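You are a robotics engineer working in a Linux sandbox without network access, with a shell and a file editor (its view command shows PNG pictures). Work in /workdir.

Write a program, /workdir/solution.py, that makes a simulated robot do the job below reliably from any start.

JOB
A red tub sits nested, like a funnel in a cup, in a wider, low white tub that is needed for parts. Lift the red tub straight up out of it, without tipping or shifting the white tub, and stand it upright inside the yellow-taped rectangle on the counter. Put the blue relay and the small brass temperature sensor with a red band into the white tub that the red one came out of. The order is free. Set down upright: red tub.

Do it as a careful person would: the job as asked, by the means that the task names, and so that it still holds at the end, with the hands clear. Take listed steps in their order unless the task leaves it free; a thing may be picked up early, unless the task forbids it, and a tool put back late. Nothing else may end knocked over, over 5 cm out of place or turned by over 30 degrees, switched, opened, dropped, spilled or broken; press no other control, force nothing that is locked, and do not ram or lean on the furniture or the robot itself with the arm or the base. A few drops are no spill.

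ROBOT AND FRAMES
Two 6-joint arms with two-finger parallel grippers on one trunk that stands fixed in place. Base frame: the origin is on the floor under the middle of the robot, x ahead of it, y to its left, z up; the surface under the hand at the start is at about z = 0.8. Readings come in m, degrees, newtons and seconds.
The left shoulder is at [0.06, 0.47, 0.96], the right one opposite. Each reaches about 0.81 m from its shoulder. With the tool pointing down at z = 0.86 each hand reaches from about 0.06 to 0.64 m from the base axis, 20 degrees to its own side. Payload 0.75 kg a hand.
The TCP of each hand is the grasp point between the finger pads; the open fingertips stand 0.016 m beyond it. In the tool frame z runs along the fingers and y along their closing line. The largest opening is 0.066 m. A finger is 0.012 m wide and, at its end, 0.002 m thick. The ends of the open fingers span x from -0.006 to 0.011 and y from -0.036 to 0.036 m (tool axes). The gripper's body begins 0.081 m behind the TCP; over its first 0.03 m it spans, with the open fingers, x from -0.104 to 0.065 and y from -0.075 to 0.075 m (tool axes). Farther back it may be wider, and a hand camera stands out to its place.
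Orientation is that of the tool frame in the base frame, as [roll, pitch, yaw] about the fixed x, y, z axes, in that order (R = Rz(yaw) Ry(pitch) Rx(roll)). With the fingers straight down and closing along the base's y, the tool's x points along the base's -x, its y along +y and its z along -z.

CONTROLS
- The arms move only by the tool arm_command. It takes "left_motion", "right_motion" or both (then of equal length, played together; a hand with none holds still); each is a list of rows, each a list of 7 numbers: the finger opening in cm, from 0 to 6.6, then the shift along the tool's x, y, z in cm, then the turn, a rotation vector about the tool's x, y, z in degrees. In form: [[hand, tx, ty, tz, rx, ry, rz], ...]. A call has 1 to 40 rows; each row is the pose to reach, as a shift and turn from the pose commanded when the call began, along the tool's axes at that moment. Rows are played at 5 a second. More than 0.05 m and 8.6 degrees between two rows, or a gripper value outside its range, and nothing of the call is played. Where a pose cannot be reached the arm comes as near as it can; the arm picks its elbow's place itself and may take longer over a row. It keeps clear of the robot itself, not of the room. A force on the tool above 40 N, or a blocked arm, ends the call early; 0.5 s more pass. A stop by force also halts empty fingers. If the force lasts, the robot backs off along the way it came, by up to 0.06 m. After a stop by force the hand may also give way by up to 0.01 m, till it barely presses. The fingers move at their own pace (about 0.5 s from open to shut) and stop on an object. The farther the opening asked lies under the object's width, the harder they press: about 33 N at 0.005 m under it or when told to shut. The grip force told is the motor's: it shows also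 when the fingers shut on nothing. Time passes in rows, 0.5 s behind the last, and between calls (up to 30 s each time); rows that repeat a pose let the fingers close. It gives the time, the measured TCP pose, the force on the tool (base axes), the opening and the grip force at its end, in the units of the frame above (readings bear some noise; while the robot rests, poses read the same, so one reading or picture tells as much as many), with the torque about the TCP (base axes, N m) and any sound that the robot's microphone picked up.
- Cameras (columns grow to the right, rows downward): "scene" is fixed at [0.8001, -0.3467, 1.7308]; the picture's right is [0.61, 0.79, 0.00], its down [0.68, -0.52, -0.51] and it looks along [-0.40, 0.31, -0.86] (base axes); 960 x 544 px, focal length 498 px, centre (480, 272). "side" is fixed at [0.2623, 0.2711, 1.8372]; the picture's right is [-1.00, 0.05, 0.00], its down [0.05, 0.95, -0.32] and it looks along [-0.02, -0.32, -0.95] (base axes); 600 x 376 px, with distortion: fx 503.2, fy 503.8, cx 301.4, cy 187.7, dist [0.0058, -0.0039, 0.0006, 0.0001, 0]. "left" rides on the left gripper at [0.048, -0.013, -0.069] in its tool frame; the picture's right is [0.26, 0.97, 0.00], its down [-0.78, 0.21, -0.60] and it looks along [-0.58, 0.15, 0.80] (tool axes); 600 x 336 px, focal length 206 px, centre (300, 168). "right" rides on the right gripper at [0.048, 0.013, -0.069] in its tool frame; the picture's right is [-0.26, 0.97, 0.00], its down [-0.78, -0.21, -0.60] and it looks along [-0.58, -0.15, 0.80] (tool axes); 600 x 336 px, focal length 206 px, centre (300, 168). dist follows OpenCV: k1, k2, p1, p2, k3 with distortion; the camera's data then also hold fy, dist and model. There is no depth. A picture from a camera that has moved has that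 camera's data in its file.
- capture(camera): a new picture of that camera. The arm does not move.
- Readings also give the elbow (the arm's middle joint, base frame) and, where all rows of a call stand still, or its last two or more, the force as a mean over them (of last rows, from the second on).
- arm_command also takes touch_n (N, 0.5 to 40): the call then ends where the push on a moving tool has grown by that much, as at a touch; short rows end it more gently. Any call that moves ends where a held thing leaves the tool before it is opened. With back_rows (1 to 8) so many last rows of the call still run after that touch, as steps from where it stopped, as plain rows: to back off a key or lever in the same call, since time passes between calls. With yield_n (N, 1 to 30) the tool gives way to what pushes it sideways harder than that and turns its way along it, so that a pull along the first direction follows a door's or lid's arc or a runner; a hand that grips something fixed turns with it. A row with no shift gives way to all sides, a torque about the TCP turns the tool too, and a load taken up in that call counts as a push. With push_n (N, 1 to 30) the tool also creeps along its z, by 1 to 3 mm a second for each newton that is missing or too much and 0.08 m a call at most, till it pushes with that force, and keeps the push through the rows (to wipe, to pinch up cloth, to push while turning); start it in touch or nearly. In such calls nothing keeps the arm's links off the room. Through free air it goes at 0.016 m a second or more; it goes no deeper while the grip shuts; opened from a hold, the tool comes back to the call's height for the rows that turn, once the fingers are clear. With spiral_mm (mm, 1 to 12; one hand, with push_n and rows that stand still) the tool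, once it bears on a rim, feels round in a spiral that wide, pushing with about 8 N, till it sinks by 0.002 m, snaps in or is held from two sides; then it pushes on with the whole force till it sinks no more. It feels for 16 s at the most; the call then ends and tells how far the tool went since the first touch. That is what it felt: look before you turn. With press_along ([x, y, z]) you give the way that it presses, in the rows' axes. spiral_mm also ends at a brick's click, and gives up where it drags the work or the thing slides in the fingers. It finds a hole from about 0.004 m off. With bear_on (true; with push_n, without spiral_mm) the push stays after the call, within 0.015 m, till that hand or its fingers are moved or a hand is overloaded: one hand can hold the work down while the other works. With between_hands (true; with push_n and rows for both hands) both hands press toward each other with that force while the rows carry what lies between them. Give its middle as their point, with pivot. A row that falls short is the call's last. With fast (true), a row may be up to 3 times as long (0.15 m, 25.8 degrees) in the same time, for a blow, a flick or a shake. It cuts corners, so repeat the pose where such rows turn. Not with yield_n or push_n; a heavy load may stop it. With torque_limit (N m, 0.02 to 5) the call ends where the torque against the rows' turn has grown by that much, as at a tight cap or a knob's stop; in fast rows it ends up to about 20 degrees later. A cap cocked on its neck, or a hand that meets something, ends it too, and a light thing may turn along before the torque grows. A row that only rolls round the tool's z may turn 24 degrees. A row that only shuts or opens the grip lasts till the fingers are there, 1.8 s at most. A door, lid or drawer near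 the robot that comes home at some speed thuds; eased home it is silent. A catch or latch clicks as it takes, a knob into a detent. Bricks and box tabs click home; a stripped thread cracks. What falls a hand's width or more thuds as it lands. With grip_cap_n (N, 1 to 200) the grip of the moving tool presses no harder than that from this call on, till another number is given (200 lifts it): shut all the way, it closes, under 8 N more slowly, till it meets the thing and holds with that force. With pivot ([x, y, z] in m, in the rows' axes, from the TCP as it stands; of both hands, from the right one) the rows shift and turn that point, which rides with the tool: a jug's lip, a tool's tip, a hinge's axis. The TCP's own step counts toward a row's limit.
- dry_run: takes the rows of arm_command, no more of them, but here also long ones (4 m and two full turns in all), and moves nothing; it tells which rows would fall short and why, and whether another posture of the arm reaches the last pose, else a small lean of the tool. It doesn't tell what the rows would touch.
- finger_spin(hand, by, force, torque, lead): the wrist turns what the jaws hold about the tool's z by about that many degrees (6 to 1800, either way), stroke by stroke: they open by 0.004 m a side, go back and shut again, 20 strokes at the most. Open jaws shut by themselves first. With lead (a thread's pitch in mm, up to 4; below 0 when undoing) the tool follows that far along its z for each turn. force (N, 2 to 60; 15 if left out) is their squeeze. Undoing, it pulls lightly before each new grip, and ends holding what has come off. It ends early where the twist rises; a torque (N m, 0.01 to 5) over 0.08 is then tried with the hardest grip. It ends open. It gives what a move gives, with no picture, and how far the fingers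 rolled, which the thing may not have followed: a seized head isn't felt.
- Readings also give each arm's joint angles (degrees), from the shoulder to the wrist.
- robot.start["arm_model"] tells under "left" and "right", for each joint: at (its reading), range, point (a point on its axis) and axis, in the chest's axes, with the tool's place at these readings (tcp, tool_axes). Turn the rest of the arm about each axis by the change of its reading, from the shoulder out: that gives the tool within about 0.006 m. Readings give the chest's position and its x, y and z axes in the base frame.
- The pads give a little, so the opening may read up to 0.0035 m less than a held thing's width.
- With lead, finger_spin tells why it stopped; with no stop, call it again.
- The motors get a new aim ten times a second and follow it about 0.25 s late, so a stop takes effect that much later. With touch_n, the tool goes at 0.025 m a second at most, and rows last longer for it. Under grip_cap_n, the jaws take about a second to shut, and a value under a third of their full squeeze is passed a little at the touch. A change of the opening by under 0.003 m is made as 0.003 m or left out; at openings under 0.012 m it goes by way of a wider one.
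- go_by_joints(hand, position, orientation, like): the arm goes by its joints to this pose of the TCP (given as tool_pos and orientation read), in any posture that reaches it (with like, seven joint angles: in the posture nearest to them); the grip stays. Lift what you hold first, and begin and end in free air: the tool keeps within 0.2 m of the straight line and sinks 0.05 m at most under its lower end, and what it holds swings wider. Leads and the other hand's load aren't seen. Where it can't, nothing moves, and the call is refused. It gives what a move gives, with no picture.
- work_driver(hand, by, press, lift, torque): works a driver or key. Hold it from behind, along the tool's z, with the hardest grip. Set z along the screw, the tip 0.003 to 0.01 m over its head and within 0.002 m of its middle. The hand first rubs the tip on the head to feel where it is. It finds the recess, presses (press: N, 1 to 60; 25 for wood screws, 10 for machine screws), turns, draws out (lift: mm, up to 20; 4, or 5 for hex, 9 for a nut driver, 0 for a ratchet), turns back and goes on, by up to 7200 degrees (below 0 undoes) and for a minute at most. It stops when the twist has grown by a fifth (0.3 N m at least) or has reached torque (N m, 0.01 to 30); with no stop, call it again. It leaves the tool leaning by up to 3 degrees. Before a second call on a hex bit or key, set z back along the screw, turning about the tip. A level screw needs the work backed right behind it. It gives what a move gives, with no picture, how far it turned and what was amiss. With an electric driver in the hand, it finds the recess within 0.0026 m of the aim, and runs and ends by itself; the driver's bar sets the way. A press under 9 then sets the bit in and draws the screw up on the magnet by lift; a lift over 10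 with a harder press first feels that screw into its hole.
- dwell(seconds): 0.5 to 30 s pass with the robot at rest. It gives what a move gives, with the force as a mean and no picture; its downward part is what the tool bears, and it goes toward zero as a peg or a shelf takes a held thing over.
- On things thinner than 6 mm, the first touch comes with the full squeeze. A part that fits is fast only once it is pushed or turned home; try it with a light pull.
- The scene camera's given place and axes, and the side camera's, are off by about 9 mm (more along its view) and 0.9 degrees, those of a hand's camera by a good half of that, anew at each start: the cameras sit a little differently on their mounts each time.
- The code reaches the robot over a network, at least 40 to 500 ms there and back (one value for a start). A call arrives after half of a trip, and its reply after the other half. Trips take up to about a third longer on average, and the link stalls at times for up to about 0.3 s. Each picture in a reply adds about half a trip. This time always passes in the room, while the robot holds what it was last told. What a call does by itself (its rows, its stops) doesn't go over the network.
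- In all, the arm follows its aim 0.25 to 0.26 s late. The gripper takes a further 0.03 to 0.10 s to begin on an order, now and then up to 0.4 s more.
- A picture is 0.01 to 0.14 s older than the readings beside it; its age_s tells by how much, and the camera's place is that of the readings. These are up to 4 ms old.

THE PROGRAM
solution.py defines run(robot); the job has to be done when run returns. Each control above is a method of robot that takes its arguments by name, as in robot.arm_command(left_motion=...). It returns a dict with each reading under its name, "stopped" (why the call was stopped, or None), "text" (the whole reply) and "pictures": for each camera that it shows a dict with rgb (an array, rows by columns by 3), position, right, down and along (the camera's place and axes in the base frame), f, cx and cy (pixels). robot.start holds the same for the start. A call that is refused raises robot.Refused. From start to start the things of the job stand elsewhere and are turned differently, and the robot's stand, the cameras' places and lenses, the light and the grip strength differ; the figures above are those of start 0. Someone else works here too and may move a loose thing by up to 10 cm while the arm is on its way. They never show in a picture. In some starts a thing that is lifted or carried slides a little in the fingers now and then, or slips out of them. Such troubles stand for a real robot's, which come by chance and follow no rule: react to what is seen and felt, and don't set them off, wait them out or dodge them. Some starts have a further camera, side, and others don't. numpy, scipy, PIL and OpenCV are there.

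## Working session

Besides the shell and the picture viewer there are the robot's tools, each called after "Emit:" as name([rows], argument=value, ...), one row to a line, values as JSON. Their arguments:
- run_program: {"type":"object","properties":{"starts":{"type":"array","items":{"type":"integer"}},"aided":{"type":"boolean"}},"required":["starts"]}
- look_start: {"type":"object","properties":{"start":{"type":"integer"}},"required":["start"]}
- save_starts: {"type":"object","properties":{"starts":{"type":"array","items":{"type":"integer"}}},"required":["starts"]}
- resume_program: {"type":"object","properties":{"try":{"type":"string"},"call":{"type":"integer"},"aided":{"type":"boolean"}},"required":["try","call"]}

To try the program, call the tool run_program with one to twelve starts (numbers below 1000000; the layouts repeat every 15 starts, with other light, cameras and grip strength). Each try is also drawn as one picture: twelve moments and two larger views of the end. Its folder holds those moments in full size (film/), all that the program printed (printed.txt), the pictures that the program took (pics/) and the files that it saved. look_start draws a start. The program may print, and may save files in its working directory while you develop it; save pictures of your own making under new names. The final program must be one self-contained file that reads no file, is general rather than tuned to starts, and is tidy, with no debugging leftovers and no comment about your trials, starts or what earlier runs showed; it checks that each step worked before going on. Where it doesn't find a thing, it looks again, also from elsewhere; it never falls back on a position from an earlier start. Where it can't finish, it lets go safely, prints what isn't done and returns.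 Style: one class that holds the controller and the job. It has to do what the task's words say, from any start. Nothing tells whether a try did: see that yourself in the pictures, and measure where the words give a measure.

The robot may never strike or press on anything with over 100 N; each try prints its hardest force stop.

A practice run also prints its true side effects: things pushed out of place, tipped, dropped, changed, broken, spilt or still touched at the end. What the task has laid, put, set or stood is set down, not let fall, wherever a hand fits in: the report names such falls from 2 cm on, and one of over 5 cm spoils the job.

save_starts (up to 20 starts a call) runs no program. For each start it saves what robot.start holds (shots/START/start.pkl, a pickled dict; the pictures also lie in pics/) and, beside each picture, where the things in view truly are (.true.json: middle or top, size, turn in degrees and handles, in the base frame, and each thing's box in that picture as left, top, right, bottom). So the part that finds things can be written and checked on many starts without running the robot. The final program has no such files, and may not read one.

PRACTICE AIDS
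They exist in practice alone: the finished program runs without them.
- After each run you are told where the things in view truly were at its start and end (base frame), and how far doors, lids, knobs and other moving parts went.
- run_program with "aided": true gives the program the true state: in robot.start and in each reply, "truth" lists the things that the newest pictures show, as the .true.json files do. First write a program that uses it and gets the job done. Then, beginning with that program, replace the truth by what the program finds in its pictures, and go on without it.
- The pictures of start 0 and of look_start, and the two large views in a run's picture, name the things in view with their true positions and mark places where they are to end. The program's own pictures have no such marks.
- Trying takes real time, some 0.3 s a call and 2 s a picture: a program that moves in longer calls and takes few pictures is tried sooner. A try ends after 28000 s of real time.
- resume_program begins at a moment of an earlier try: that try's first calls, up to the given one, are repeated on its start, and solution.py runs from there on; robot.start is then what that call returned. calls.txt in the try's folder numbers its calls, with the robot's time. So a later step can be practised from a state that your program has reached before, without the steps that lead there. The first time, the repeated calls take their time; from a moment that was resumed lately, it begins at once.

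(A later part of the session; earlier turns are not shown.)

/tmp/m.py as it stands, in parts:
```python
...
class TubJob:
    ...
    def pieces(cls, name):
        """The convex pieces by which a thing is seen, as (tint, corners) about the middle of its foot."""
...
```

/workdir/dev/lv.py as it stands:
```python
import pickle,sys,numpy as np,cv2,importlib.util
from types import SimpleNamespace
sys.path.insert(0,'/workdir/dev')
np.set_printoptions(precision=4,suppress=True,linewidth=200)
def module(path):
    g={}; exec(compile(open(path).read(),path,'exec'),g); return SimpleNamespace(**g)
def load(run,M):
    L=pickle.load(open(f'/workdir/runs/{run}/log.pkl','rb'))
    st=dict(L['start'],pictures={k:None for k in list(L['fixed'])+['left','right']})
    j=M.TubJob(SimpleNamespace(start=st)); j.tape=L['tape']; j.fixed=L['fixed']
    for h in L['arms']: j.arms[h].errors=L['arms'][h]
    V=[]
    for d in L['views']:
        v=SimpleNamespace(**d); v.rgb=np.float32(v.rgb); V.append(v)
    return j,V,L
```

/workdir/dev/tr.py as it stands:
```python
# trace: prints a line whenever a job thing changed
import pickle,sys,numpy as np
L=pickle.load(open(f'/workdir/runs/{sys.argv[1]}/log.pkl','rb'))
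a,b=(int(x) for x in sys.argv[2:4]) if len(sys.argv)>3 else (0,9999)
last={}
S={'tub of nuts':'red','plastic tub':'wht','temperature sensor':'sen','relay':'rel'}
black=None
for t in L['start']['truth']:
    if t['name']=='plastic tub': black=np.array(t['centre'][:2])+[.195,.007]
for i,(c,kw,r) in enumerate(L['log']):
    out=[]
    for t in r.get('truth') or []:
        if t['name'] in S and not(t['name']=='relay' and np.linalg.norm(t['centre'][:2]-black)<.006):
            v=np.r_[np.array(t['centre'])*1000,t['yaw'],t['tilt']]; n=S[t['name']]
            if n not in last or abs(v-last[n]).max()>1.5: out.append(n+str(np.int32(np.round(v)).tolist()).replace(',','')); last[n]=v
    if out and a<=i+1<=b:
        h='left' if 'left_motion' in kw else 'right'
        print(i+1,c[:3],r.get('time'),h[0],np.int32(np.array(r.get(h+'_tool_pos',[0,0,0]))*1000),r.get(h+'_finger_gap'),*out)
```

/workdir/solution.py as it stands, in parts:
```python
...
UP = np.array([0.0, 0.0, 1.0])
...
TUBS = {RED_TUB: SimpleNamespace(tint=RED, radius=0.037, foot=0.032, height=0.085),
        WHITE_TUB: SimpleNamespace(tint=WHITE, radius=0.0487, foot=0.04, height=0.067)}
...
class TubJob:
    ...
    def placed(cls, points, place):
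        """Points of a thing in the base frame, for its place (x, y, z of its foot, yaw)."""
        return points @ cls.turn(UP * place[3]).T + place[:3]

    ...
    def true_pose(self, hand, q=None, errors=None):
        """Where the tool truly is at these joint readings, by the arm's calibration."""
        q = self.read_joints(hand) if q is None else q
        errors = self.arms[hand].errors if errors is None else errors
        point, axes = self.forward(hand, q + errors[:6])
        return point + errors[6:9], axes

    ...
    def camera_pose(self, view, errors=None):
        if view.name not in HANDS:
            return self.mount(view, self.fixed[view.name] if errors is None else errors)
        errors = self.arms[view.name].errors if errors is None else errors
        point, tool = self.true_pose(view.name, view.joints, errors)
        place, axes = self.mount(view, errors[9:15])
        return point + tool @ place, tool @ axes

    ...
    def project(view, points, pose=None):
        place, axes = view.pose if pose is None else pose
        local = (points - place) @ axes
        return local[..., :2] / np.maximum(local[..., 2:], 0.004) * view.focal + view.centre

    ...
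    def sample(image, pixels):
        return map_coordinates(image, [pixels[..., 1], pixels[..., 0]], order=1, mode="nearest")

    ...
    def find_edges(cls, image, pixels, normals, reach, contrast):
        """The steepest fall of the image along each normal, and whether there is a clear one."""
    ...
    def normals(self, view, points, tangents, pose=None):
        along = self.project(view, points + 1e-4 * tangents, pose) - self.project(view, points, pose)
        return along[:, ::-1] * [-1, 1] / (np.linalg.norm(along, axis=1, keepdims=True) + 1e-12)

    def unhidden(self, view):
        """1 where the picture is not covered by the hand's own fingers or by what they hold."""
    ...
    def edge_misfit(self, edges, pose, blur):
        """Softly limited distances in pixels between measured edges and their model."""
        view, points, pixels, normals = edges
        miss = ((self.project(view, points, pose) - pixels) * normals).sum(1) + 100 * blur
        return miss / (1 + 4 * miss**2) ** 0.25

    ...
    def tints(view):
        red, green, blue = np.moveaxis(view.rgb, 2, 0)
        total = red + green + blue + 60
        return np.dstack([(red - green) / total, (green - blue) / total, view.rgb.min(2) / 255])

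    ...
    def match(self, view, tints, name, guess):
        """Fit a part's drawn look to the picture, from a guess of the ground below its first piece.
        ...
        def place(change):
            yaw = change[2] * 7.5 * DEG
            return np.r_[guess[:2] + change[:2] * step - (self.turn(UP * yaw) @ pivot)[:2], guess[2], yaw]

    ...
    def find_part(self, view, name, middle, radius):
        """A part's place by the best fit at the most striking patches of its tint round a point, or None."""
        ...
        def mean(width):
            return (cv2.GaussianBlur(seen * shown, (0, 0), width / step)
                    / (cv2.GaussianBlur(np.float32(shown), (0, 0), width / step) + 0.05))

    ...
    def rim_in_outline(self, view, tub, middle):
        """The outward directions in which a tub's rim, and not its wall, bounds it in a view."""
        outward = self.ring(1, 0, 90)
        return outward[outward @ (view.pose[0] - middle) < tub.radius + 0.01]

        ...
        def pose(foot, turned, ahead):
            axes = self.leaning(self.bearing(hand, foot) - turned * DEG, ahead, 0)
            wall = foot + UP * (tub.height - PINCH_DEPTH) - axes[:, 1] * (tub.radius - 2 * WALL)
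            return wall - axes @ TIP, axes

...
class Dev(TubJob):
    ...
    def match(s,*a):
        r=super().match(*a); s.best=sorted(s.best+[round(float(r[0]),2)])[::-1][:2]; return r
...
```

```bash
cd /workdir && sed -n 79,135p runs/017_start24/dev.txt | cut -c1-210; grep -n "STOPPED\|TEXT" runs/017_*/dev.txt | cut -c1-300
```

```text
[80 212s]   move left [0.5024 0.0405 0.96  ] len 14 miss [ 0.5 -1.1 -8.8] [0.2 0.5 0.4] gap 0.037 F [27.3, -24.7, 3.6] True
[81 218s]   move left [0.3201 0.4699 1.0599] len 480 miss [-3.8  1.7 -1. ] [-0.6 -0.4  0.1] gap 0.037 F [13.8, 0.1, 4.4] True
[82 223s]   move right [ 0.4373 -0.1071  0.96  ] len 398 miss [ 0.1 -3.  -0.4] [-0.4 -0.3 -0.4] gap 0.0661 F [-16.1, -14.7, -3.5] True
[83 223s] SIGHT right white tub True [] [ 0.4518 -0.0935  0.8     0.    ] {'centre': [0.45, -0.1, 0.834], 'yaw': -90.0, 'tilt': 0, 'foot_top_z': [0.8, 0.867]}
[83 223s] SIGHT right blue relay True [0.94] [0.3453 0.0994 0.8    6.3912] {'centre': [0.342, 0.099, 0.813], 'yaw': 7.0, 'tilt': 0, 'foot_top_z': [0.8, 0.826]}
[83 223s] SIGHT right temperature sensor True [0.84] [0.5003 0.0421 0.8    3.3159] {'centre': [0.501, 0.032, 0.809], 'yaw': -175.0, 'tilt': 0, 'foot_top_z': [0.8, 0.818]}
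[84 232s]   move right [ 0.3201 -0.4701  1.0599] len 392 miss [-0.9 -0.   4.3] [ 0.2 -1.2  0.5] gap 0.0661 F [13.4, -0.2, 5.2] True
[85 237s]   move left [0.4859 0.056  0.96  ] len 460 miss [ 0.  -1.3 -5.9] [ 0.3 -0.1 -0.3] gap 0.0661 F [-20.2, 21.0, -4.4] True
[86 237s] SIGHT left temperature sensor True [0.87] [0.5037 0.0413 0.8    3.2161] {'centre': [0.501, 0.032, 0.809], 'yaw': -175.0, 'tilt': 0, 'foot_top_z': [0.8, 0.818]}
[86 237s] SIGHT left blue relay False [] None {'centre': [0.342, 0.099, 0.813], 'yaw': 7.0, 'tilt': 0, 'foot_top_z': [0.8, 0.826]}
[88 251s]   move left [0.4994 0.056  0.96  ] len 15 miss [-0.7 -3.7 -2.6] [-0.1 -0.  -0.1] gap 0.037 F [-24.4, 20.8, -6.8] True
[89 254s]   move left [0.4994 0.056  0.8529] len 104 miss [-1.2 -0.5  0. ] [-0.2  0.1 -0.2] gap 0.037 F [0.8, -1.3, 5.1] True
[90 254s] SIGHT left temperature sensor True [0.89] [0.4983 0.043  0.8    3.225 ] {'centre': [0.501, 0.032, 0.809], 'yaw': -175.0, 'tilt': 0, 'foot_top_z': [0.8, 0.818]}
[91 258s]   move left [0.4948 0.053  0.8459] len 8 miss [-2.9  0.4 -2.7] [ 0.2  0.6 -0. ] gap 0.037 F [-15.4, 15.7, -0.2] True
[92 260s]   move left [0.4948 0.053  0.8459] len 4 miss [-1.2  0.4 -2.3] [0.3 0.3 0.2] gap 0.037 F [-19.4, 17.1, 1.9] True
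[93 262s]   move left [0.4948 0.053  0.8459] len 3 miss [ 0.3 -0.4 -2.8] [ 0.1 -0.1  0.3] gap 0.037 F [13.6, -11.2, -5.0] True
[94 263s]   move left [0.4948 0.053  0.8459] len 3 miss [-1.5  0.4 -2.8] [ 0.2  0.2 -0.2] gap 0.037 F [14.3, -13.6, -5.6] True
[94 263s] GRASP temperature sensor left [0.4971 0.0476 0.8195] [ 94. -12.  -4.] 0.037000000000000005 1.37
[95 266s]   move left [0.4971 0.0476 0.8195] len 25 miss [-1.7 -0.1  4.1] [0.2 0.2 0.2] gap 0.0375 F [-16.5, 16.3, 6.6] True
[96 267s]   move left [0.4971 0.0476 0.8195] len 4 miss [-1.4 -0.3  4. ] [ 0.1  0.1 -0.1] gap 0.0378 F [-17.1, 15.3, 9.8] True
[97 269s]   move left [0.4971 0.0476 0.8195] len 4 miss [ 0.2 -1.   3.8] [ 0.  -0.1 -0.2] gap 0.0384 F [-25.7, 24.0, 12.4] True
[98 270s]   move left [0.4971 0.0476 0.8195] len 4 miss [ 0.6 -1.1  3.8] [-0.3 -0.1 -0.2] gap 0.0386 F [1.5, -1.0, 15.5] True
[99 271s] STOPPED stopped in row 1 (left hand): the force on the tool passed its limit at 40 N (the readings are from after the stop); the commanded pose is now the measured one
[99 271s] FINGERS left 0.0 0.0249
[100 274s]   move left [0.4941 0.0546 0.8537] len 32 miss [-1.  -1.6 13.8] [-0.5 -0.3 -0.6] gap 0.0196 F [25.5, -23.1, -3.0] True
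[101 277s]   move left [0.4932 0.053  0.925 ] len 58 miss [ 1.   0.3 11.3] [-0.  -0.1  0. ] gap 0.0196 F [4.5, -4.3, -8.6] True
[102 280s]   move left [0.3847 0.0008 0.925 ] len 122 miss [-1.4 -1.4 13. ] [-1.  -1.1 -0.9] gap 0.0196 F [18.0, -23.0, 0.9] True
[103 283s]   move left [0.3847 0.0008 0.8582] len 80 miss [ 0.5 -0.9 13.5] [-0.9 -0.6  0.2] gap 0.0196 F [3.4, -5.1, 5.6] True
[103 283s] SETDOWN left [0.3847 0.0008 0.8232] [ 94. -13.  -4.]
[104 285s]   move left [0.3847 0.0008 0.8432] len 28 miss [ 1.5 -0.7 11.5] [-0.9 -1.  -0.2] gap 0.0196 F [3.4, -2.9, 4.6] True
[105 287s]   move left [0.3847 0.0008 0.8392] len 16 miss [ 0.8 -0.8  8.9] [-0.7 -0.5  0.1] gap 0.0196 F [-7.2, 8.9, 2.9] True
[106 288s]   move left [0.3847 0.0008 0.8392] len 9 miss [-1.5  2.1  3. ] [0.4 0.3 0. ] gap 0.0196 F [-11.8, 17.4, 0.4] True
[107 290s]   move left [0.3847 0.0008 0.8392] len 4 miss [ 0.4 -1.2  4.3] [-0.4 -0.4 -0.1] gap 0.0196 F [4.0, -4.2, 4.9] True
[108 292s]   move left [0.3847 0.0008 0.8392] len 5 miss [-1.   0.7 -1.2] [ 0.3  0.2 -0.3] gap 0.0196 F [-7.1, 10.6, 2.4] True
[109 293s]   move left [0.3847 0.0008 0.8352] len 3 miss [-1.3  1.4  0.1] [0.3 0.2 0. ] gap 0.0196 F [-0.2, 0.7, 4.6] True
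[110 295s]   move left [0.3847 0.0008 0.8312] len 4 miss [-0.7  0.6 -0.4] [ 0.1  0.1 -0.2] gap 0.0196 F [1.1, -3.0, 4.0] True
[111 296s]   move left [0.3847 0.0008 0.8272] len 4 miss [1.  1.7 0.5] [ 0.5 -0.2 -0.2] gap 0.0196 F [-6.6, 8.2, 3.2] True
[112 298s]   move left [0.3847 0.0008 0.8232] len 5 miss [-1.   1.5 -0.3] [0.5 0.2 0.2] gap 0.0196 F [-8.5, 10.4, 3.2] True
[113 298s] LETGO {'centre': [0.386, -0.01, 0.809], 'yaw': -175.0, 'tilt': 1, 'foot_top_z': [0.8, 0.818]} {'centre': [0.45, -0.1, 0.834], 'yaw': -90.0, 'tilt': 0, 'foot_top_z': [0.8, 0.867]}
[114 301s] FINGERS left 0.0409 0.0406
[115 301s] OPENED [{'centre': [0.386, -0.01, 0.809], 'yaw': -175.0, 'tilt': 0, 'foot_top_z': [0.8, 0.818]}, {'centre': [0.342, 0.099, 0.813], 'yaw': 7.0, 'tilt': 0, 'foot_top_z': [0.8, 0.826]}, {'centre': [0.45
[116 305s]   move left [0.3838 0.0023 0.8679] len 44 miss [-0.2 -0.9 11. ] [-0.8 -0.8 -0.1] gap 0.0406 F [-0.4, 1.1, -8.5] True
[117 309s]   move left [0.3836 0.0014 0.96  ] len 81 miss [ 0.1 -1.2  9.3] [-0.5 -0.6  0.3] gap 0.0406 F [0.7, 1.3, -8.4] True
[119 321s]   move left [0.3201 0.4699 1.0599] len 483 miss [4.8 3.8 7.2] [-1.6 -1.3  0.2] gap 0.0406 F [13.5, -1.2, 5.0] True
[120 326s]   move right [ 0.4374 -0.1073  0.96  ] len 396 miss [ 3.7  0.2 -4.2] [-0.3  0.6 -0. ] gap 0.0661 F [-16.3, -17.0, -4.9] True
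[121 326s] SIGHT right white tub True [] [ 0.4519 -0.0934  0.8     0.    ] {'centre': [0.45, -0.1, 0.834], 'yaw': -90.0, 'tilt': 0, 'foot_top_z': [0.8, 0.867]}
[121 326s] SIGHT right blue relay True [0.94] [0.3455 0.0994 0.8    6.3952] {'centre': [0.342, 0.099, 0.813], 'yaw': 7.0, 'tilt': 0, 'foot_top_z': [0.8, 0.826]}
[121 326s] SIGHT right temperature sensor True [0.88] [ 0.3873 -0.0006  0.8     3.2199] {'centre': [0.386, -0.01, 0.809], 'yaw': -175.0, 'tilt': 0, 'foot_top_z': [0.8, 0.818]}
[122 333s]   move right [ 0.3759 -0.017   0.96  ] len 111 miss [ 2.4 -0.7 -1.6] [-0.5  0.2 -0.1] gap 0.0661 F [-17.6, -24.0, -7.3] True
[123 333s] SIGHT right temperature sensor True [0.93] [ 0.3871 -0.001   0.8     3.2346] {'centre': [0.386, -0.01, 0.809], 'yaw': -175.0, 'tilt': 0, 'foot_top_z': [0.8, 0.818]}
[123 333s] SIGHT right blue relay False [0.55] None {'centre': [0.342, 0.099, 0.813], 'yaw': 7.0, 'tilt': 0, 'foot_top_z': [0.8, 0.826]}
[124 342s]   move right [0.3868 0.0013 0.96  ] len 21 miss [ 0.8 -0.1 -0.2] [-0.8 -0.2 -0.2] gap 0.037 F [-2.8, -2.2, -1.8] True
[125 345s]   move right [0.3868 0.0013 0.854 ] len 106 miss [ 0.   1.2 -2.7] [-0.2 -0.2  0.3] gap 0.037 F [-6.9, -9.1, 1.3] True
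[126 345s] SIGHT right temperature sensor True [0.89] [ 0.3866 -0.0006  0.8     3.2279] {'centre': [0.386, -0.01, 0.809], 'yaw': -175.0, 'tilt': 0, 'foot_top_z': [0.8, 0.818]}
[127 352s]   move right [0.3864 0.0017 0.846 ] len 5 miss [1.  2.4 4.6] [ 0.2 -0.3  0.4] gap 0.037 F [4.2, 5.0, 5.4] True
[128 353s]   move right [0.3864 0.0017 0.846 ] len 5 miss [-0.1  0.7 -2.1] [-0.1 -0.2 -0.2] gap 0.037 F [10.1, 15.7, -1.2] True
[129 355s]   move right [0.3864 0.0017 0.846 ] len 2 miss [-1.1 -1.6 -3.7] [-0.5  0.1  0.2] gap 0.037 F [0.3, 3.4, -4.1] True
runs/017_start21/dev.txt:69:[66 146s] STOPPED stopped in row 9 (right hand): the held thing left the tool; the commanded pose is now the measured one
runs/017_start24/dev.txt:101:[99 271s] STOPPED stopped in row 1 (left hand): the force on the tool passed its limit at 40 N (the readings are from after the stop); the commanded pose is now the measured one
```

```bash
cd /workdir && cat dev/vs.py; python dev/vs.py 017_start29 70 73 105 108; sed -n 116,150p runs/017_start29/dev.txt | cut -c1-210
```

```text
# sheet of views by call number: run n n n ...
import pickle,sys,cv2,numpy as np
ims=[]
for a in sys.argv[1:]:
    if 'start' in a: L=pickle.load(open(f'/workdir/runs/{a}/log.pkl','rb')); run=a; continue
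    v=[v for v in L['views'] if v['n']>=int(a)][0]
    im=cv2.resize(np.ascontiguousarray(v['rgb'][...,::-1]),(600,336)); cv2.putText(im,f"{run} {v['n']} {v['name']}",(4,330),0,0.5,(0,255,0),1); ims.append(im)
while len(ims)%3: ims.append(np.zeros_like(ims[0]))
cv2.imwrite('/workdir/pics/sheet.png',np.vstack([np.hstack(ims[i:i+3]) for i in range(0,len(ims),3)]))
[109 290s]   move right [0.4997 0.0182 0.96  ] len 106 miss [-0.3 -1.3 -8.4] [-1.2  0.5  0.1] gap 0.0366 F [-0.8, -2.4, -8.4] True
[110 292s]   move right [0.4994 0.0169 0.96  ] len 8 miss [-0.3 -1.5  1.5] [-0.1 -0.1 -0.1] gap 0.0366 F [-1.5, -2.0, -7.9] True
[111 295s]   move right [ 0.4712 -0.1623  0.96  ] len 180 miss [-0.8  3.4  0.8] [ 0.2 -0.7  0. ] gap 0.0656 F [19.9, 15.4, 2.0] True
[112 295s] SIGHT right white tub True [] [ 0.4874 -0.1505  0.8     0.    ] {'centre': [0.5, -0.15, 0.834], 'yaw': -90.0, 'tilt': 0, 'foot_top_z': [0.8, 0.867]}
[112 295s] SIGHT right temperature sensor False [] None {'centre': [0.539, 0.026, 0.809], 'yaw': -51.0, 'tilt': 0, 'foot_top_z': [0.8, 0.818]}
[112 295s] SIGHT right blue relay True [0.97] [ 0.4034 -0.0924  0.8     4.7346] {'centre': [0.42, -0.094, 0.813], 'yaw': -87.0, 'tilt': 0, 'foot_top_z': [0.8, 0.826]}
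[113 301s]   move right [0.5093 0.0114 0.96  ] len 175 miss [-1.1 -0.3 -2.1] [-0.4  0.2  0. ] gap 0.0656 F [-14.4, -15.4, -2.2] True
[114 301s] SIGHT right temperature sensor True [0.88] [0.5231 0.0258 0.8    5.379 ] {'centre': [0.539, 0.026, 0.809], 'yaw': -51.0, 'tilt': 0, 'foot_top_z': [0.8, 0.818]}
[114 301s] SIGHT right blue relay False [] None {'centre': [0.42, -0.094, 0.813], 'yaw': -87.0, 'tilt': 0, 'foot_top_z': [0.8, 0.826]}
[116 317s]   move right [0.4952 0.0161 0.96  ] len 14 miss [-0.7 -1.3 -3. ] [-0.4  0.3 -0.1] gap 0.0366 F [20.2, 25.9, 2.7] True
[117 320s]   move right [0.4952 0.0161 0.8488] len 108 miss [0.5 3.1 5.2] [ 1.  -0.7  0.3] gap 0.0366 F [2.5, 4.6, 5.9] True
[118 320s] SIGHT right temperature sensor True [0.91] [0.5222 0.0243 0.8    5.3814] {'centre': [0.539, 0.026, 0.809], 'yaw': -51.0, 'tilt': 0, 'foot_top_z': [0.8, 0.818]}
[119 324s]   move right [0.4986 0.0159 0.8421] len 13 miss [-0.5 -0.9 -4.1] [-0.5  0.3  0.3] gap 0.0366 F [-16.5, -20.8, 1.2] True
[120 325s]   move right [0.4986 0.0159 0.8421] len 4 miss [ 0.9 -0.6 -1.6] [-0.1 -0.  -0.4] gap 0.0366 F [13.1, 16.6, -4.4] True
[121 327s]   move right [0.4986 0.0159 0.8421] len 2 miss [1.7 1.2 1.8] [ 0.4 -0.4 -0.1] gap 0.0366 F [17.7, 23.0, -4.4] True
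[122 328s]   move right [0.4986 0.0159 0.8421] len 3 miss [1.  1.2 1.2] [ 0.1 -0.1  0.1] gap 0.0366 F [13.6, 16.8, -5.5] True
[122 328s] GRASP temperature sensor right [0.513  0.0205 0.8198] [-138.  -32.   11.] 0.037000000000000005 3.67
[123 330s]   move right [0.513  0.0205 0.8198] len 27 miss [-2.3  1.2  1.6] [-0.  -0.1  0.3] gap 0.0366 F [-18.6, -22.6, 4.7] True
[124 332s]   move right [0.513  0.0205 0.8198] len 3 miss [-1.2  2.   1.6] [ 0.1 -0.1  0.4] gap 0.0366 F [-19.1, -20.9, 4.6] True
[125 333s]   move right [0.513  0.0205 0.8198] len 3 miss [-1.2  2.   1.5] [0.1 0.1 0.3] gap 0.0367 F [-18.3, -19.5, 5.5] True
[126 335s]   move right [0.513  0.0205 0.8198] len 3 miss [-1.1  2.   1.4] [0.1 0.1 0.2] gap 0.0367 F [-3.1, -0.2, 7.3] True
[127 337s] FINGERS right 0.0 0.0172
[128 339s]   move right [0.4943 0.0145 0.8488] len 36 miss [ 1.2 -1.9 -2.8] [-0.6  0.  -0.2] gap 0.0172 F [18.8, 22.3, -4.5] True
[129 344s]   move right [0.4955 0.0126 0.925 ] len 79 miss [0.1 1.8 1.8] [ 0.1  0.2 -0.2] gap 0.0172 F [-1.1, -3.0, -8.1] True
[131 358s]   move right [ 0.4967 -0.1578  0.925 ] len 172 miss [-0.2 -3.3  5.3] [ 0.3 -0.4 -0.2] gap 0.0172 F [-2.8, -2.2, -6.6] True
[132 358s] SIGHT right white tub True [] [ 0.4875 -0.1499  0.8     0.    ] {'centre': [0.5, -0.15, 0.834], 'yaw': -90.0, 'tilt': 0, 'foot_top_z': [0.8, 0.867]}
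[133 360s]   move right [ 0.4968 -0.1573  0.915 ] len 16 miss [ 0.9 -0.6 -2.6] [ 0.2  0.1 -0.1] gap 0.0172 F [3.0, 2.4, 5.1] True
[134 361s]   move right [ 0.4968 -0.1573  0.915 ] len 3 miss [0.5 1.  5.6] [ 0.4 -0.4 -0.2] gap 0.0172 F [13.7, 10.5, -1.9] True
[135 362s]   move right [ 0.4968 -0.1573  0.915 ] len 6 miss [-0.2  0.6 -3.4] [-0.3  0.4 -0. ] gap 0.0172 F [-8.7, -7.0, 0.6] True
[136 364s]   move right [ 0.4968 -0.1573  0.915 ] len 3 miss [ 1.6 -0.7  1.3] [ 0.2 -0.1  0. ] gap 0.0172 F [17.3, 13.2, -0.5] True
[136 364s] SETDOWN right [ 0.4968 -0.1573  0.8344] [ 37.   4. -12.]
[137 367s]   move right [ 0.4968 -0.1573  0.8544] len 62 miss [-1.1  0.8  0. ] [ 0.3 -0.   0.3] gap 0.0172 F [3.4, 1.4, 4.5] True
[138 368s]   move right [ 0.4968 -0.1573  0.8504] len 4 miss [-1.9 -0.6 -3. ] [-0.3  0.5 -0.1] gap 0.0172 F [-16.5, -13.4, -1.0] True
[139 370s]   move right [ 0.4968 -0.1573  0.8504] len 4 miss [-0.9 -0.9 -1. ] [-0.2  0.2 -0.1] gap 0.0172 F [0.3, 2.1, -7.5] True
[140 371s]   move right [ 0.4968 -0.1573  0.8504] len 2 miss [-0.2 -0.3  0.3] [ 0.2  0.1 -0.2] gap 0.0172 F [4.5, 4.0, -6.2] True
```

```bash
cd /workdir && python dev/vs.py 017_start24 62 64 66 68 70 73 017_start29 62 64 66 68 73 108
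```

```text
(no output)
```

View /workdir/pics/sheet.png

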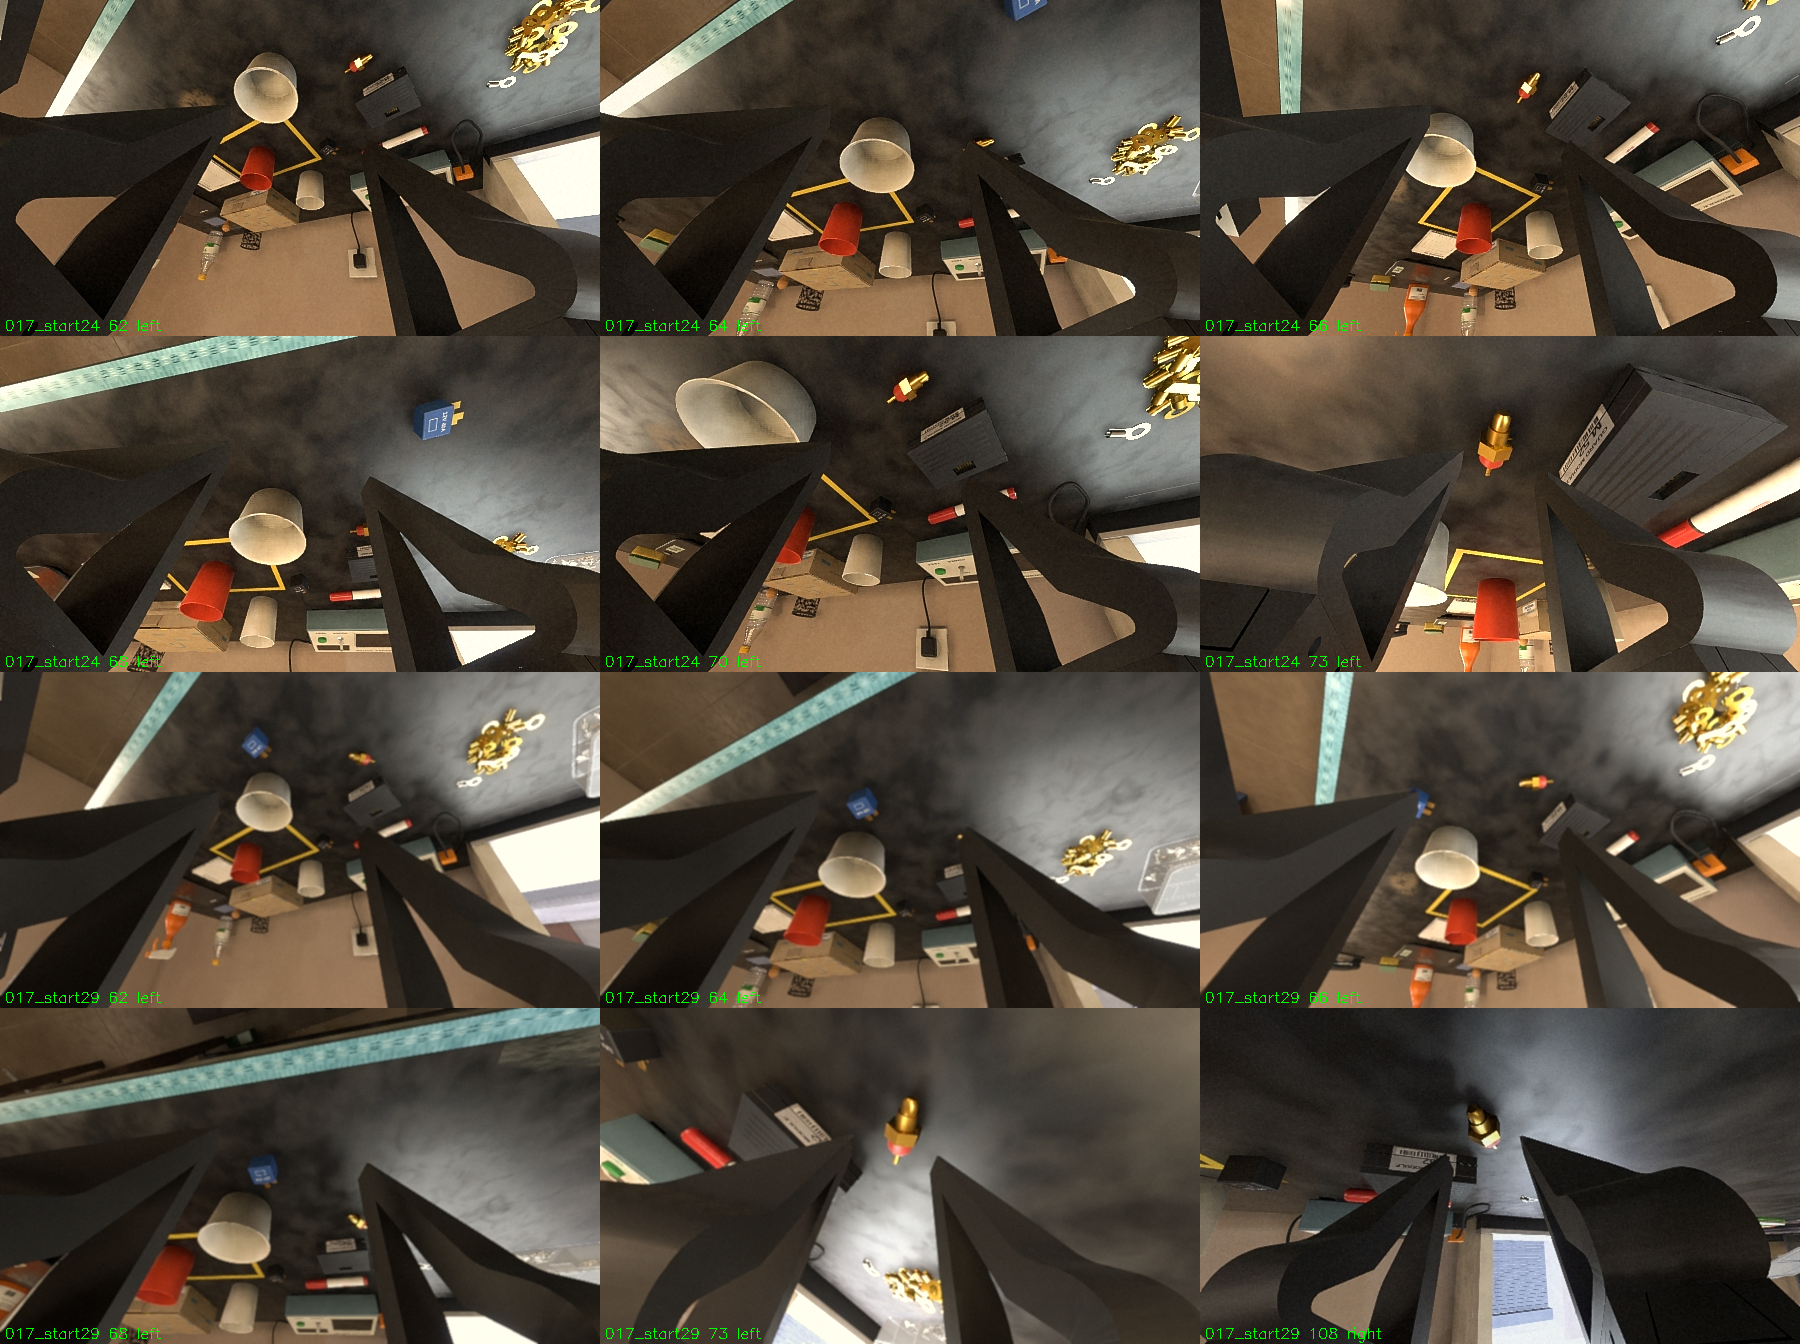

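```bash
cd /workdir && cat dev/t8.py | head -30; cat dev/ed.py; ls runs | sed 's/_.*//' | uniq -c | tr '\n' ' '; nproc; grep -h -A5 "GRASP.*left" runs/01[2367]*/dev.txt | grep -B1 "FINGERS left 0.0 \|FAIL" | cut -c1-150
```

```text
# sag on logged views; also on warped (synthetic) slides
from lv import *
import glob,os
M=module('/workdir/solution.py')
for d in sorted(glob.glob('/workdir/runs/01[23]_*')):
    j,V,L=load(os.path.basename(d),M); out=[]
    for v in V:
        if v.name=='right' and v.load and v.load.name==M.RED_TUB:
            j.look=lambda h:v; j.read_joints=lambda h:v.joints
            a=j.measure_sag('right'); f=v.load.foot.copy(); v.load.foot=f-[0,0,.012]; b=j.measure_sag('right'); v.load.foot=f
            out.append((round(a*1000),round(b*1000)))
    print(d[-11:],out)
A,B,C='/workdir/src/a_head.py','/workdir/src/b_see.py','/workdir/src/c_job.py'
def sub(path,old,new,cnt=1):
    s=open(path).read(); assert s.count(old)==cnt,(path,old,s.count(old)); open(path,'w').write(s.replace(old,new))
def between(path,a,b,new):
    s=open(path).read(); i=s.index(a); j=s.index(b,i) if b else len(s); open(path,'w').write(s[:i]+new+s[j:])
      1 002       6 003       2 004       2 005       2 006       1 007       3 008       1 009       1 010       1 011       6 012       8 013       3 016       8 017 2
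[83 197s]   move left [0.4617 0.0837 0.819 ] len 4 miss [ 1.3 -1.   3.4] [-0.5 -0.3  0.2] gap 0.037 F [2.0, -1.3, 12.5] True
[84 199s] FINGERS left 0.0 0.0172
--
[75 187s]   move left [0.3048 0.1195 0.819 ] len 28 miss [-0.9 -1.1 -0.3] [ 0.  -0.1 -0.3] gap 0.037 F [-1.4, 4.1, 3.9] True
[76 189s] FINGERS left 0.0 0.0196
--
[80 183s]   move left [0.5355 0.0605 0.8243] len 2 miss [ 0.5 -0.7  2.1] [-0.1 -0.  -0. ] gap 0.0366 F [9.3, -7.5, -0.6] True
[81 185s] FINGERS left 0.0 0.0174
--
[143 327s]   move left [0.3797 0.1277 0.831 ] len 28 miss [-0.5 -0.2  0.3] [-0.2 -0.2 -0.2] gap 0.0437 F [1.2, -1.6, 5.2] True
[144 329s] FINGERS left 0.0 0.027
--
[162 382s]   move left [0.3721 0.1295 0.831 ] len 3 miss [ 0.3  0.3 -0.7] [ 0.2  0.  -0.5] gap 0.0437 F [-5.9, 5.4, -5.3] True
[163 384s] FINGERS left 0.0 0.027
--
[73 167s]   move left [0.3843 0.1563 0.819 ] len 27 miss [ 0.4 -0.1  0.6] [0.  0.1 0.2] gap 0.037 F [2.1, -1.5, 6.1] True
[74 168s] FINGERS left 0.0 0.0195
--
[81 223s]   move left [0.4918 0.0549 0.8195] len 2 miss [ 1.1 -0.   0.8] [-0.1 -0.   0. ] gap 0.0369 F [22.6, -19.4, -1.2] True
[82 225s] FINGERS left 0.0 0.0194
--
[73 181s]   move left [0.3716 0.0937 0.819 ] len 28 miss [0.7 0.8 0.6] [ 0.2 -0.   0.3] gap 0.0371 F [4.3, -3.1, 4.2] True
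[74 183s] FINGERS left 0.0 0.0196
--
[80 183s]   move left [0.5288 0.0433 0.8243] len 3 miss [ 0.2 -1.8  2.1] [-0.5 -0.1  0. ] gap 0.0365 F [12.2, -11.6, 7.7] True
[81 184s] FINGERS left 0.0 0.0173
--
[106 246s]   move left [0.5236 0.0504 0.8236] len 4 miss [ 1.9 -1.2  2. ] [-0.2 -0.3 -0. ] gap 0.0367 F [21.8, -18.7, -5.4] True
[107 247s] FINGERS left 0.0 0.0173
--
[126 301s]   move left [0.5191 0.0609 0.8232] len 2 miss [ 0.1 -0.4  1.7] [-0.2 -0.2  0.1] gap 0.0362 F [-6.5, 4.7, 7.8] True
[127 303s] FINGERS left 0.0 0.0173
--
[111 265s]   move left [0.4217 0.1455 0.831 ] len 26 miss [1.  0.2 0.7] [ 0.2  0.1 -0. ] gap 0.0439 F [3.5, -3.3, 5.1] True
[112 267s] FINGERS left 0.0 0.027
--
[79 185s]   move left [0.4235 0.1724 0.819 ] len 2 miss [0.3 0.4 0.7] [-0.1 -0.1  0.2] gap 0.0371 F [4.4, -3.7, 6.4] True
[80 187s] FINGERS left 0.0 0.0194
--
[87 239s]   move left [0.4474 0.1223 0.819 ] len 27 miss [ 0.   0.1 -0.5] [ 0.2  0.2 -0.1] gap 0.037 F [1.9, -1.6, 4.9] True
[88 241s] FINGERS left 0.0 0.0195
--
[76 167s]   move left [0.4192 0.1123 0.819 ] len 26 miss [ 0.2 -0.   0.6] [-0.2 -0.1 -0.1] gap 0.037 F [3.1, -3.5, 5.3] True
[77 169s] FINGERS left 0.0 0.0196
--
[154 361s]   move left [0.4001 0.0473 0.831 ] len 28 miss [-0.4  0.6  0.7] [0.1 0.2 0.2] gap 0.0437 F [5.5, -4.5, 6.1] True
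[155 362s] FINGERS left 0.0 0.0269
--
[107 225s]   move left [0.5373 0.1755 0.819 ] len 27 miss [ 0.1 -0.   1.4] [-0.  -0.1  0. ] gap 0.0371 F [4.3, -3.3, 5.6] True
[108 227s] FINGERS left 0.0 0.0194
--
[84 202s]   move left [0.3857 0.1245 0.819 ] len 27 miss [ 0.   0.1 -0.1] [-0.1  0.   0. ] gap 0.0371 F [2.8, -3.7, 5.2] True
[85 203s] FINGERS left 0.0 0.0196
--
[92 203s]   move left [0.4975 0.0357 0.8243] len 3 miss [ 1.4 -0.4  3.5] [-0.6 -0.   0.2] gap 0.0376 F [-18.4, 15.5, 10.8] True
[93 205s] FINGERS left 0.0 0.0173
--
[164 359s]   move left [0.3347 0.0811 0.831 ] len 28 miss [-0.   0.5 -0. ] [-0.1  0.1  0. ] gap 0.0439 F [1.8, -1.1, 6.1] True
[165 361s] FINGERS left 0.0 0.027
--
[85 179s]   move left [0.4075 0.1144 0.819 ] len 2 miss [-0.8 -0.1 -0.5] [ 0.2  0.4 -0.4] gap 0.0369 F [-2.7, 2.4, -9.2] True
[86 180s] FINGERS left 0.0 0.0195
--
[153 332s]   move left [0.3897 0.0487 0.831 ] len 2 miss [ 0.2 -0.2  1. ] [ 0.  -0.1 -0.1] gap 0.0446 F [2.7, -4.5, 5.9] True
[154 334s] FINGERS left 0.0 0.0267
--
[84 211s]   move left [0.4768 0.1154 0.819 ] len 3 miss [ 0.  -0.6  0.4] [-0.3 -0.3 -0.1] gap 0.037 F [21.3, -18.7, -2.4] True
[85 213s] FINGERS left 0.0 0.0196
--
[78 205s]   move left [0.5018 0.0386 0.8206] len 5 miss [1.9 0.4 4.6] [-0.3 -0.4 -0.1] gap 0.0381 F [12.4, -8.0, 16.7] True
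[78 205s] FAIL the fingers did not get round the temperature sensor
--
[79 194s]   move left [0.521  0.0274 0.8243] len 6 miss [ 0.1 -2.1  5. ] [-0.5 -0.3  0.1] gap 0.0367 F [16.4, -18.4, 12.0] True
[79 194s] FAIL the fingers did not get round the temperature sensor
--
[98 252s]   move left [0.5156 0.0169 0.8236] len 6 miss [-0.9 -2.6  4.9] [-0.4 -0.3 -0.3] gap 0.0372 F [3.0, -8.7, 15.6] True
[98 252s] FAIL the fingers did not get round the temperature sensor
--
[79 184s]   move left [0.431  0.1533 0.819 ] len 2 miss [ 0.3 -1.1  0.5] [-0.5 -0.2 -0.3] gap 0.0372 F [14.2, -12.8, -3.2] True
[80 185s] FINGERS left 0.0 0.0195
--
[95 212s]   move left [0.441  0.0339 0.819 ] len 3 miss [-1.2 -0.7  1.8] [-0.4  0.3  0.2] gap 0.0369 F [20.6, -24.2, -2.6] True
[96 213s] FINGERS left 0.0 0.0195
```

```bash
cd /workdir && cat dev/lv.py && cat > dev/t10.py <<'E'
# height error of the hand camera from the apparent size of the white tub's rim, by reach
from lv import *
import glob,os
from scipy.optimize import least_squares
M=module('/workdir/solution.py'); UP=M.UP
def rimz(j,view,place):
    tub=M.TUBS[M.WHITE_TUB]; image=view.rgb.min(2)
    outward=j.rim_in_outline(view,tub,place[:3]); rim=place[:3]+UP*tub.height+tub.radius*outward; change=np.zeros(4)
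    for reach in (9,5,3):
        points=rim+change[:3]; normals=j.normals(view,points,np.cross(UP,outward))
        pixels,clear=j.find_edges(image,j.project(view,points),normals,reach,20); clear&=j.sample(j.unhidden(view),pixels)>.99
        f=least_squares(lambda c:np.r_[j.edge_misfit((view,rim[clear]+c[:3],pixels[clear],normals[clear]),view.pose,c[3]),(c-[0,0,0,.003])/[.03,.03,.03,.001]],change,x_scale=.01); change=f.x
    return change,clear.sum(),np.std(f.fun)
for d in sorted(glob.glob('/workdir/runs/01[2367]_*')):
    j,V,L=load(os.path.basename(d),M); out={'left':[],'right':[]}; seen=False
    W=[v.places[M.WHITE_TUB] for v in V if M.WHITE_TUB in v.places][-1]
    for v in V:
        if v.name not in out: continue
        if v.load: seen=True
        if not seen or v.load: continue
        j.arms[v.name].errors=L['arms'][v.name]; v.pose=j.camera_pose(v)
        if v.pose[0][2]<0.99: continue
        c,n,s=rimz(j,v,W); p,R=j.true_pose(v.name,v.joints); w=np.linalg.norm((p-R[:,2]*.2-j.arms[v.name].shoulder)[:2])
        if n>=42 and s<.35: out[v.name].append(f'{w:.2f}:{c[2]*1000:+.0f}')
    print(d[-11:],'L',' '.join(out['left'][:6]),'| R',' '.join(out['right'][:7]))
E
cd dev && time python t10.py
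```

```text
import pickle,sys,numpy as np,cv2,importlib.util
from types import SimpleNamespace
sys.path.insert(0,'/workdir/dev')
np.set_printoptions(precision=4,suppress=True,linewidth=200)
def module(path):
    g={}; exec(compile(open(path).read(),path,'exec'),g); return SimpleNamespace(**g)
def load(run,M):
    L=pickle.load(open(f'/workdir/runs/{run}/log.pkl','rb'))
    st=dict(L['start'],pictures={k:None for k in list(L['fixed'])+['left','right']})
    j=M.TubJob(SimpleNamespace(start=st)); j.tape=L['tape']; j.fixed=L['fixed']
    for h in L['arms']: j.arms[h].errors=L['arms'][h]
    V=[]
    for d in L['views']:
        v=SimpleNamespace(**d); v.rgb=np.float32(v.rgb); V.append(v)
    return j,V,L
/012_start1 L 0.50:+1 0.53:-0 0.53:-1 0.55:-1 | R 0.53:-1 0.53:-1 0.53:-1 0.53:-1 0.53:-1 0.53:-1 0.53:-1
012_start11 L  | R 0.48:-1 0.48:-1 0.48:-1 0.48:-1 0.48:-1 0.48:-1 0.48:-1
012_start13 L 0.47:-1 0.51:-3 0.52:-3 0.41:-3 | R 0.51:-0 0.51:-0 0.54:+0 0.52:-0 0.51:-0 0.52:-0 0.52:-0
/012_start3 L 0.47:-0 0.51:-1 0.50:-2 0.52:-2 0.45:-3 0.45:-2 | R 0.55:-1 0.55:-1 0.55:-1 0.55:-1 0.55:-1 0.55:-1 0.55:-1
/012_start5 L 0.50:-0 0.54:-1 0.55:-2 | R 0.46:-2 0.46:-2 0.51:-2 0.46:-2 0.46:-1 0.46:-2 0.46:-2
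/012_start9 L 0.48:+2 0.52:+1 0.53:-0 | R 0.52:-1 0.52:-1 0.55:-1 0.52:-1 0.56:-1 0.52:-1 0.56:-1
013_start10 L  | R 0.49:-1 0.49:-1 0.48:-1 0.49:-1 0.49:-1 0.49:-1 0.49:-1
013_start12 L 0.50:+0 0.54:-2 0.55:-2 | R 0.47:-0 0.47:-0 0.48:-0 0.47:-1 0.47:-1 0.47:-1 0.47:-1
013_start18 L 0.48:-1 0.52:-2 0.51:-5 0.54:-2 | R 0.54:-1 0.53:-1 0.54:-1 0.54:-1
/013_start2 L 0.48:+3 0.53:+0 0.54:-0 | R 0.51:+0 0.51:+0 0.51:+0 0.51:+0 0.51:+0 0.54:-0 0.51:+0
013_start20 L 0.50:+1 0.54:-0 0.54:-0 | R 0.50:-1 0.50:-1 0.54:-2 0.50:-1 0.50:-1 0.50:-1 0.50:-1
/013_start4 L 0.48:+2 0.51:-1 0.53:-2 | R 0.49:-1 0.49:-0 0.49:-1 0.49:-1 0.49:-1 0.49:-1 0.55:-1
/013_start7 L 0.51:+2 0.55:+0 0.55:+0 | R 0.49:-2 0.48:-2 0.53:-2 0.49:-2 0.53:-2 0.48:-2 0.48:-2
/013_start8 L 0.50:+2 0.53:-0 0.53:-3 0.54:-0 | R 0.52:+1 0.52:+0 0.55:+1 0.52:+1 0.52:+0 0.52:+1 0.51:+2
16_start111 L  | R 0.47:+0 0.48:+0 0.48:+0 0.48:+0 0.48:+1 0.48:+0 0.48:+0
016_start12 L 0.48:-2 0.52:-2 0.52:-3 | R 0.50:-0 0.50:-0 0.56:-0 0.50:-0 0.51:-1 0.50:-0 0.50:-0
016_start18 L 0.49:-1 0.53:-2 0.55:-2 0.45:-3 | R 0.52:-1 0.52:-1 0.51:-1 0.52:-1 0.52:-1 0.52:-1 0.52:-1
017_start21 L  | R 0.46:-0 0.46:-0 0.46:-0 0.46:-1 0.46:-0 0.46:-1 0.46:-0
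017_start22 L 0.50:+2 0.53:+1 0.55:+0 | R 0.48:-1 0.48:-2 0.53:-2 0.48:-2 0.49:-2 0.48:-2 0.48:-2
017_start23 L 0.49:-0 0.53:-1 0.54:-1 | R 0.51:+1 0.51:+1 0.54:+1 0.51:+1 0.52:+1 0.51:+2 0.51:+2
017_start24 L 0.49:-0 0.53:-1 0.52:-2 0.54:-1 | R 0.52:-1 0.52:-1 0.53:-1 0.56:-1 0.52:-1 0.53:-1 0.52:-1
017_start25 L  | R 0.47:-0 0.47:-0 0.47:-0 0.47:-1 0.47:-0 0.47:-0 0.47:-0
017_start29 L 0.49:+4 0.53:+2 0.52:+1 0.54:+1 | R 0.51:+1 0.51:+1 0.51:+1 0.51:+1 0.51:+1 0.52:+1 0.51:+1
017_start30 L 0.50:+0 0.54:-0 0.55:-1 | R 0.48:-1 0.48:-1 0.54:-1 0.48:-1 0.49:-1 0.48:-1 0.48:-1
017_start31 L 0.51:+1 0.55:+0 0.54:-1 0.55:-1 | R 0.55:-1 0.54:-1 0.54:-1 0.54:-1 0.55:-1 0.54:-1 0.54:-1
real	0m25.453s
user	0m21.116s
sys	0m1.967s
```

```bash
cd /workdir && cat > dev/t11.py <<'E'
# height error in the low views from the apparent size of the part
from lv import *
import glob,os
M=module('/workdir/solution.py'); UP=M.UP
for run in ('017_start24','017_start29','012_start1','016_start18','017_start22','017_start30'):
    j,V,L=load(run,M)
    for v in V:
        if v.name!='left' or v.load: continue
        j.arms['left'].errors=L['arms']['left']; v.pose=pose=j.camera_pose(v); p,R=j.true_pose('left',v.joints)
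        if not .84<p[2]<.88: continue
        name=min(M.PARTS,key=lambda n:np.linalg.norm(v.places[n][:2]-p[:2])); out=[]
        for dz in (-.012,-.008,-.004,0,.004,.008):
            v.pose=(pose[0]+UP*dz,pose[1]); pl=j.find_part(v,name,v.places[name][:3],.05)
            if pl is None: out.append(0); continue
            g=j.placed(j.pieces[name][0][1].mean(0),pl); g[2]=.8
            out.append(j.match(v,j.tints(v),name,g)[0])
        print(run,v.n,name[:4],p,np.round(out,3),np.round(np.degrees(v.joints)))
    print([ (t['name'],t.get('size')) for t in L['start']['truth'] if 'module' in t['name']])
E
cd dev && time python t11.py
```

```text
017_start24 73 temp [0.4998 0.05   0.858 ] [0.776 0.818 0.857 0.892 0.917 0.923] [-41.  51.  50. -11.  65.  53.]
017_start24 90 temp [0.4981 0.0555 0.853 ] [0.801 0.832 0.863 0.893 0.911 0.921] [ -40.   51.   52.  -11.   65. -126.]
[('control module M 52', [0.088, 0.07, 0.026])]
017_start29 73 temp [0.5123 0.0282 0.861 ] [0.721 0.755 0.788 0.821 0.85  0.867] [-44.  52.  49.   3.  58. -82.]
017_start29 90 temp [0.5076 0.0278 0.8585] [0.842 0.877 0.909 0.931 0.943 0.943] [-44.  51.  50.   4.  58.  97.]
[('control module M 52', [0.088, 0.07, 0.026])]
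012_start1 75 temp [0.4619 0.0845 0.8569] [0.796 0.836 0.875 0.909 0.933 0.942] [-42.  47.  57.   1.  75.   7.]
[('control module M 52', [0.088, 0.07, 0.026])]Traceback (most recent call last):
  File "/workdir/dev/t11.py", line 11, in <module>
    name=min(M.PARTS,key=lambda n:np.linalg.norm(v.places[n][:2]-p[:2])); out=[]
  File "/workdir/dev/t11.py", line 11, in <lambda>
    name=min(M.PARTS,key=lambda n:np.linalg.norm(v.places[n][:2]-p[:2])); out=[]
                                                 ~~~~~~~~^^^
KeyError: 'blue relay'

real	0m13.861s
user	0m12.631s
sys	0m0.580s
```

```bash
cd /workdir/dev && sed -i 's/name=min(M.PARTS,/name=min(M.PARTS.keys()\&v.places.keys(),/; s/(-.012,-.008,-.004,0,.004,.008)/(0,.004,.008,.012,.016,.02)/; s/^    print(\[ (t.*$//' t11.py && sed -i "s/'017_start30')/'017_start30','017_start23','017_start31','013_start12','012_start9')/" t11.py && python t11.py; python vs.py 017_start24 90 99 113 016_start18 86 93 106; python tr.py 017_start24 73 100 | cut -c1-200 | head -40
```

```text
017_start24 73 temp [0.4998 0.05   0.858 ] [0.892 0.917 0.923 0.915 0.9   0.883] [-41.  51.  50. -11.  65.  53.]
017_start24 90 temp [0.4981 0.0555 0.853 ] [0.893 0.911 0.921 0.925 0.919 0.911] [ -40.   51.   52.  -11.   65. -126.]
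017_start29 73 temp [0.5123 0.0282 0.861 ] [0.821 0.85  0.867 0.871 0.864 0.85 ] [-44.  52.  49.   3.  58. -82.]
017_start29 90 temp [0.5076 0.0278 0.8585] [0.931 0.943 0.943 0.933 0.916 0.892] [-44.  51.  50.   4.  58.  97.]
012_start1 75 temp [0.4619 0.0845 0.8569] [0.909 0.933 0.942 0.942 0.933 0.919] [-42.  47.  57.   1.  75.   7.]
016_start18 87 temp [0.4861 0.0431 0.8508] [0.897 0.926 0.946 0.95  0.943 0.927] [-40.  50.  54.  -2.  53. -84.]
016_start18 162 blue [0.3371 0.0793 0.8686] [0.909 0.933 0.939 0.918 0.886 0.843] [-47.  34.  78.   0.  68. -39.]
017_start22 79 temp [0.4064 0.1126 0.8571] [0.91  0.925 0.927 0.921 0.909 0.891] [-46.  34.  79.   2.  68. -14.]
017_start22 148 blue [0.389  0.0471 0.8689] [0.914 0.917 0.906 0.884 0.853 0.819] [-53.  41.  64.   2.  76. -11.]
017_start30 75 temp [0.4304 0.1578 0.8547] [0.91  0.923 0.926 0.918 0.902 0.878] [-40.  32.  84.  -1.  63.  53.]
017_start23 78 temp [0.4765 0.1153 0.8559] [0.911 0.927 0.935 0.933 0.925 0.913] [-40.  46.  59.  -1.  74.  34.]
017_start31 77 temp [0.4791 0.0866 0.8545] [0 0 0 0 0 0] [-43.  47.  56.   1.  76.   6.]
017_start31 87 temp [0.4407 0.0327 0.8573] [0.918 0.936 0.942 0.937 0.926 0.91 ] [-49.  49.  52.   1.  77.  -1.]
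013_start12 71 temp [0.369  0.0923 0.8557] [0.858 0.872 0.878 0.874 0.864 0.85 ] [-50.  33.  83.   2.  64. -26.]
012_start9 76 temp [0.4938 0.0593 0.859 ] [0.918 0.931 0.933 0.928 0.92  0.905] [ -42.   53.   45.   -7.   71. -131.]
99 arm 271.4 l [500  39 817] 0.0249 sen[500 30 809 -175 0]
100 arm 274.0 l [495  47 861] 0.0196 sen[496 39 854 -176 1]
```

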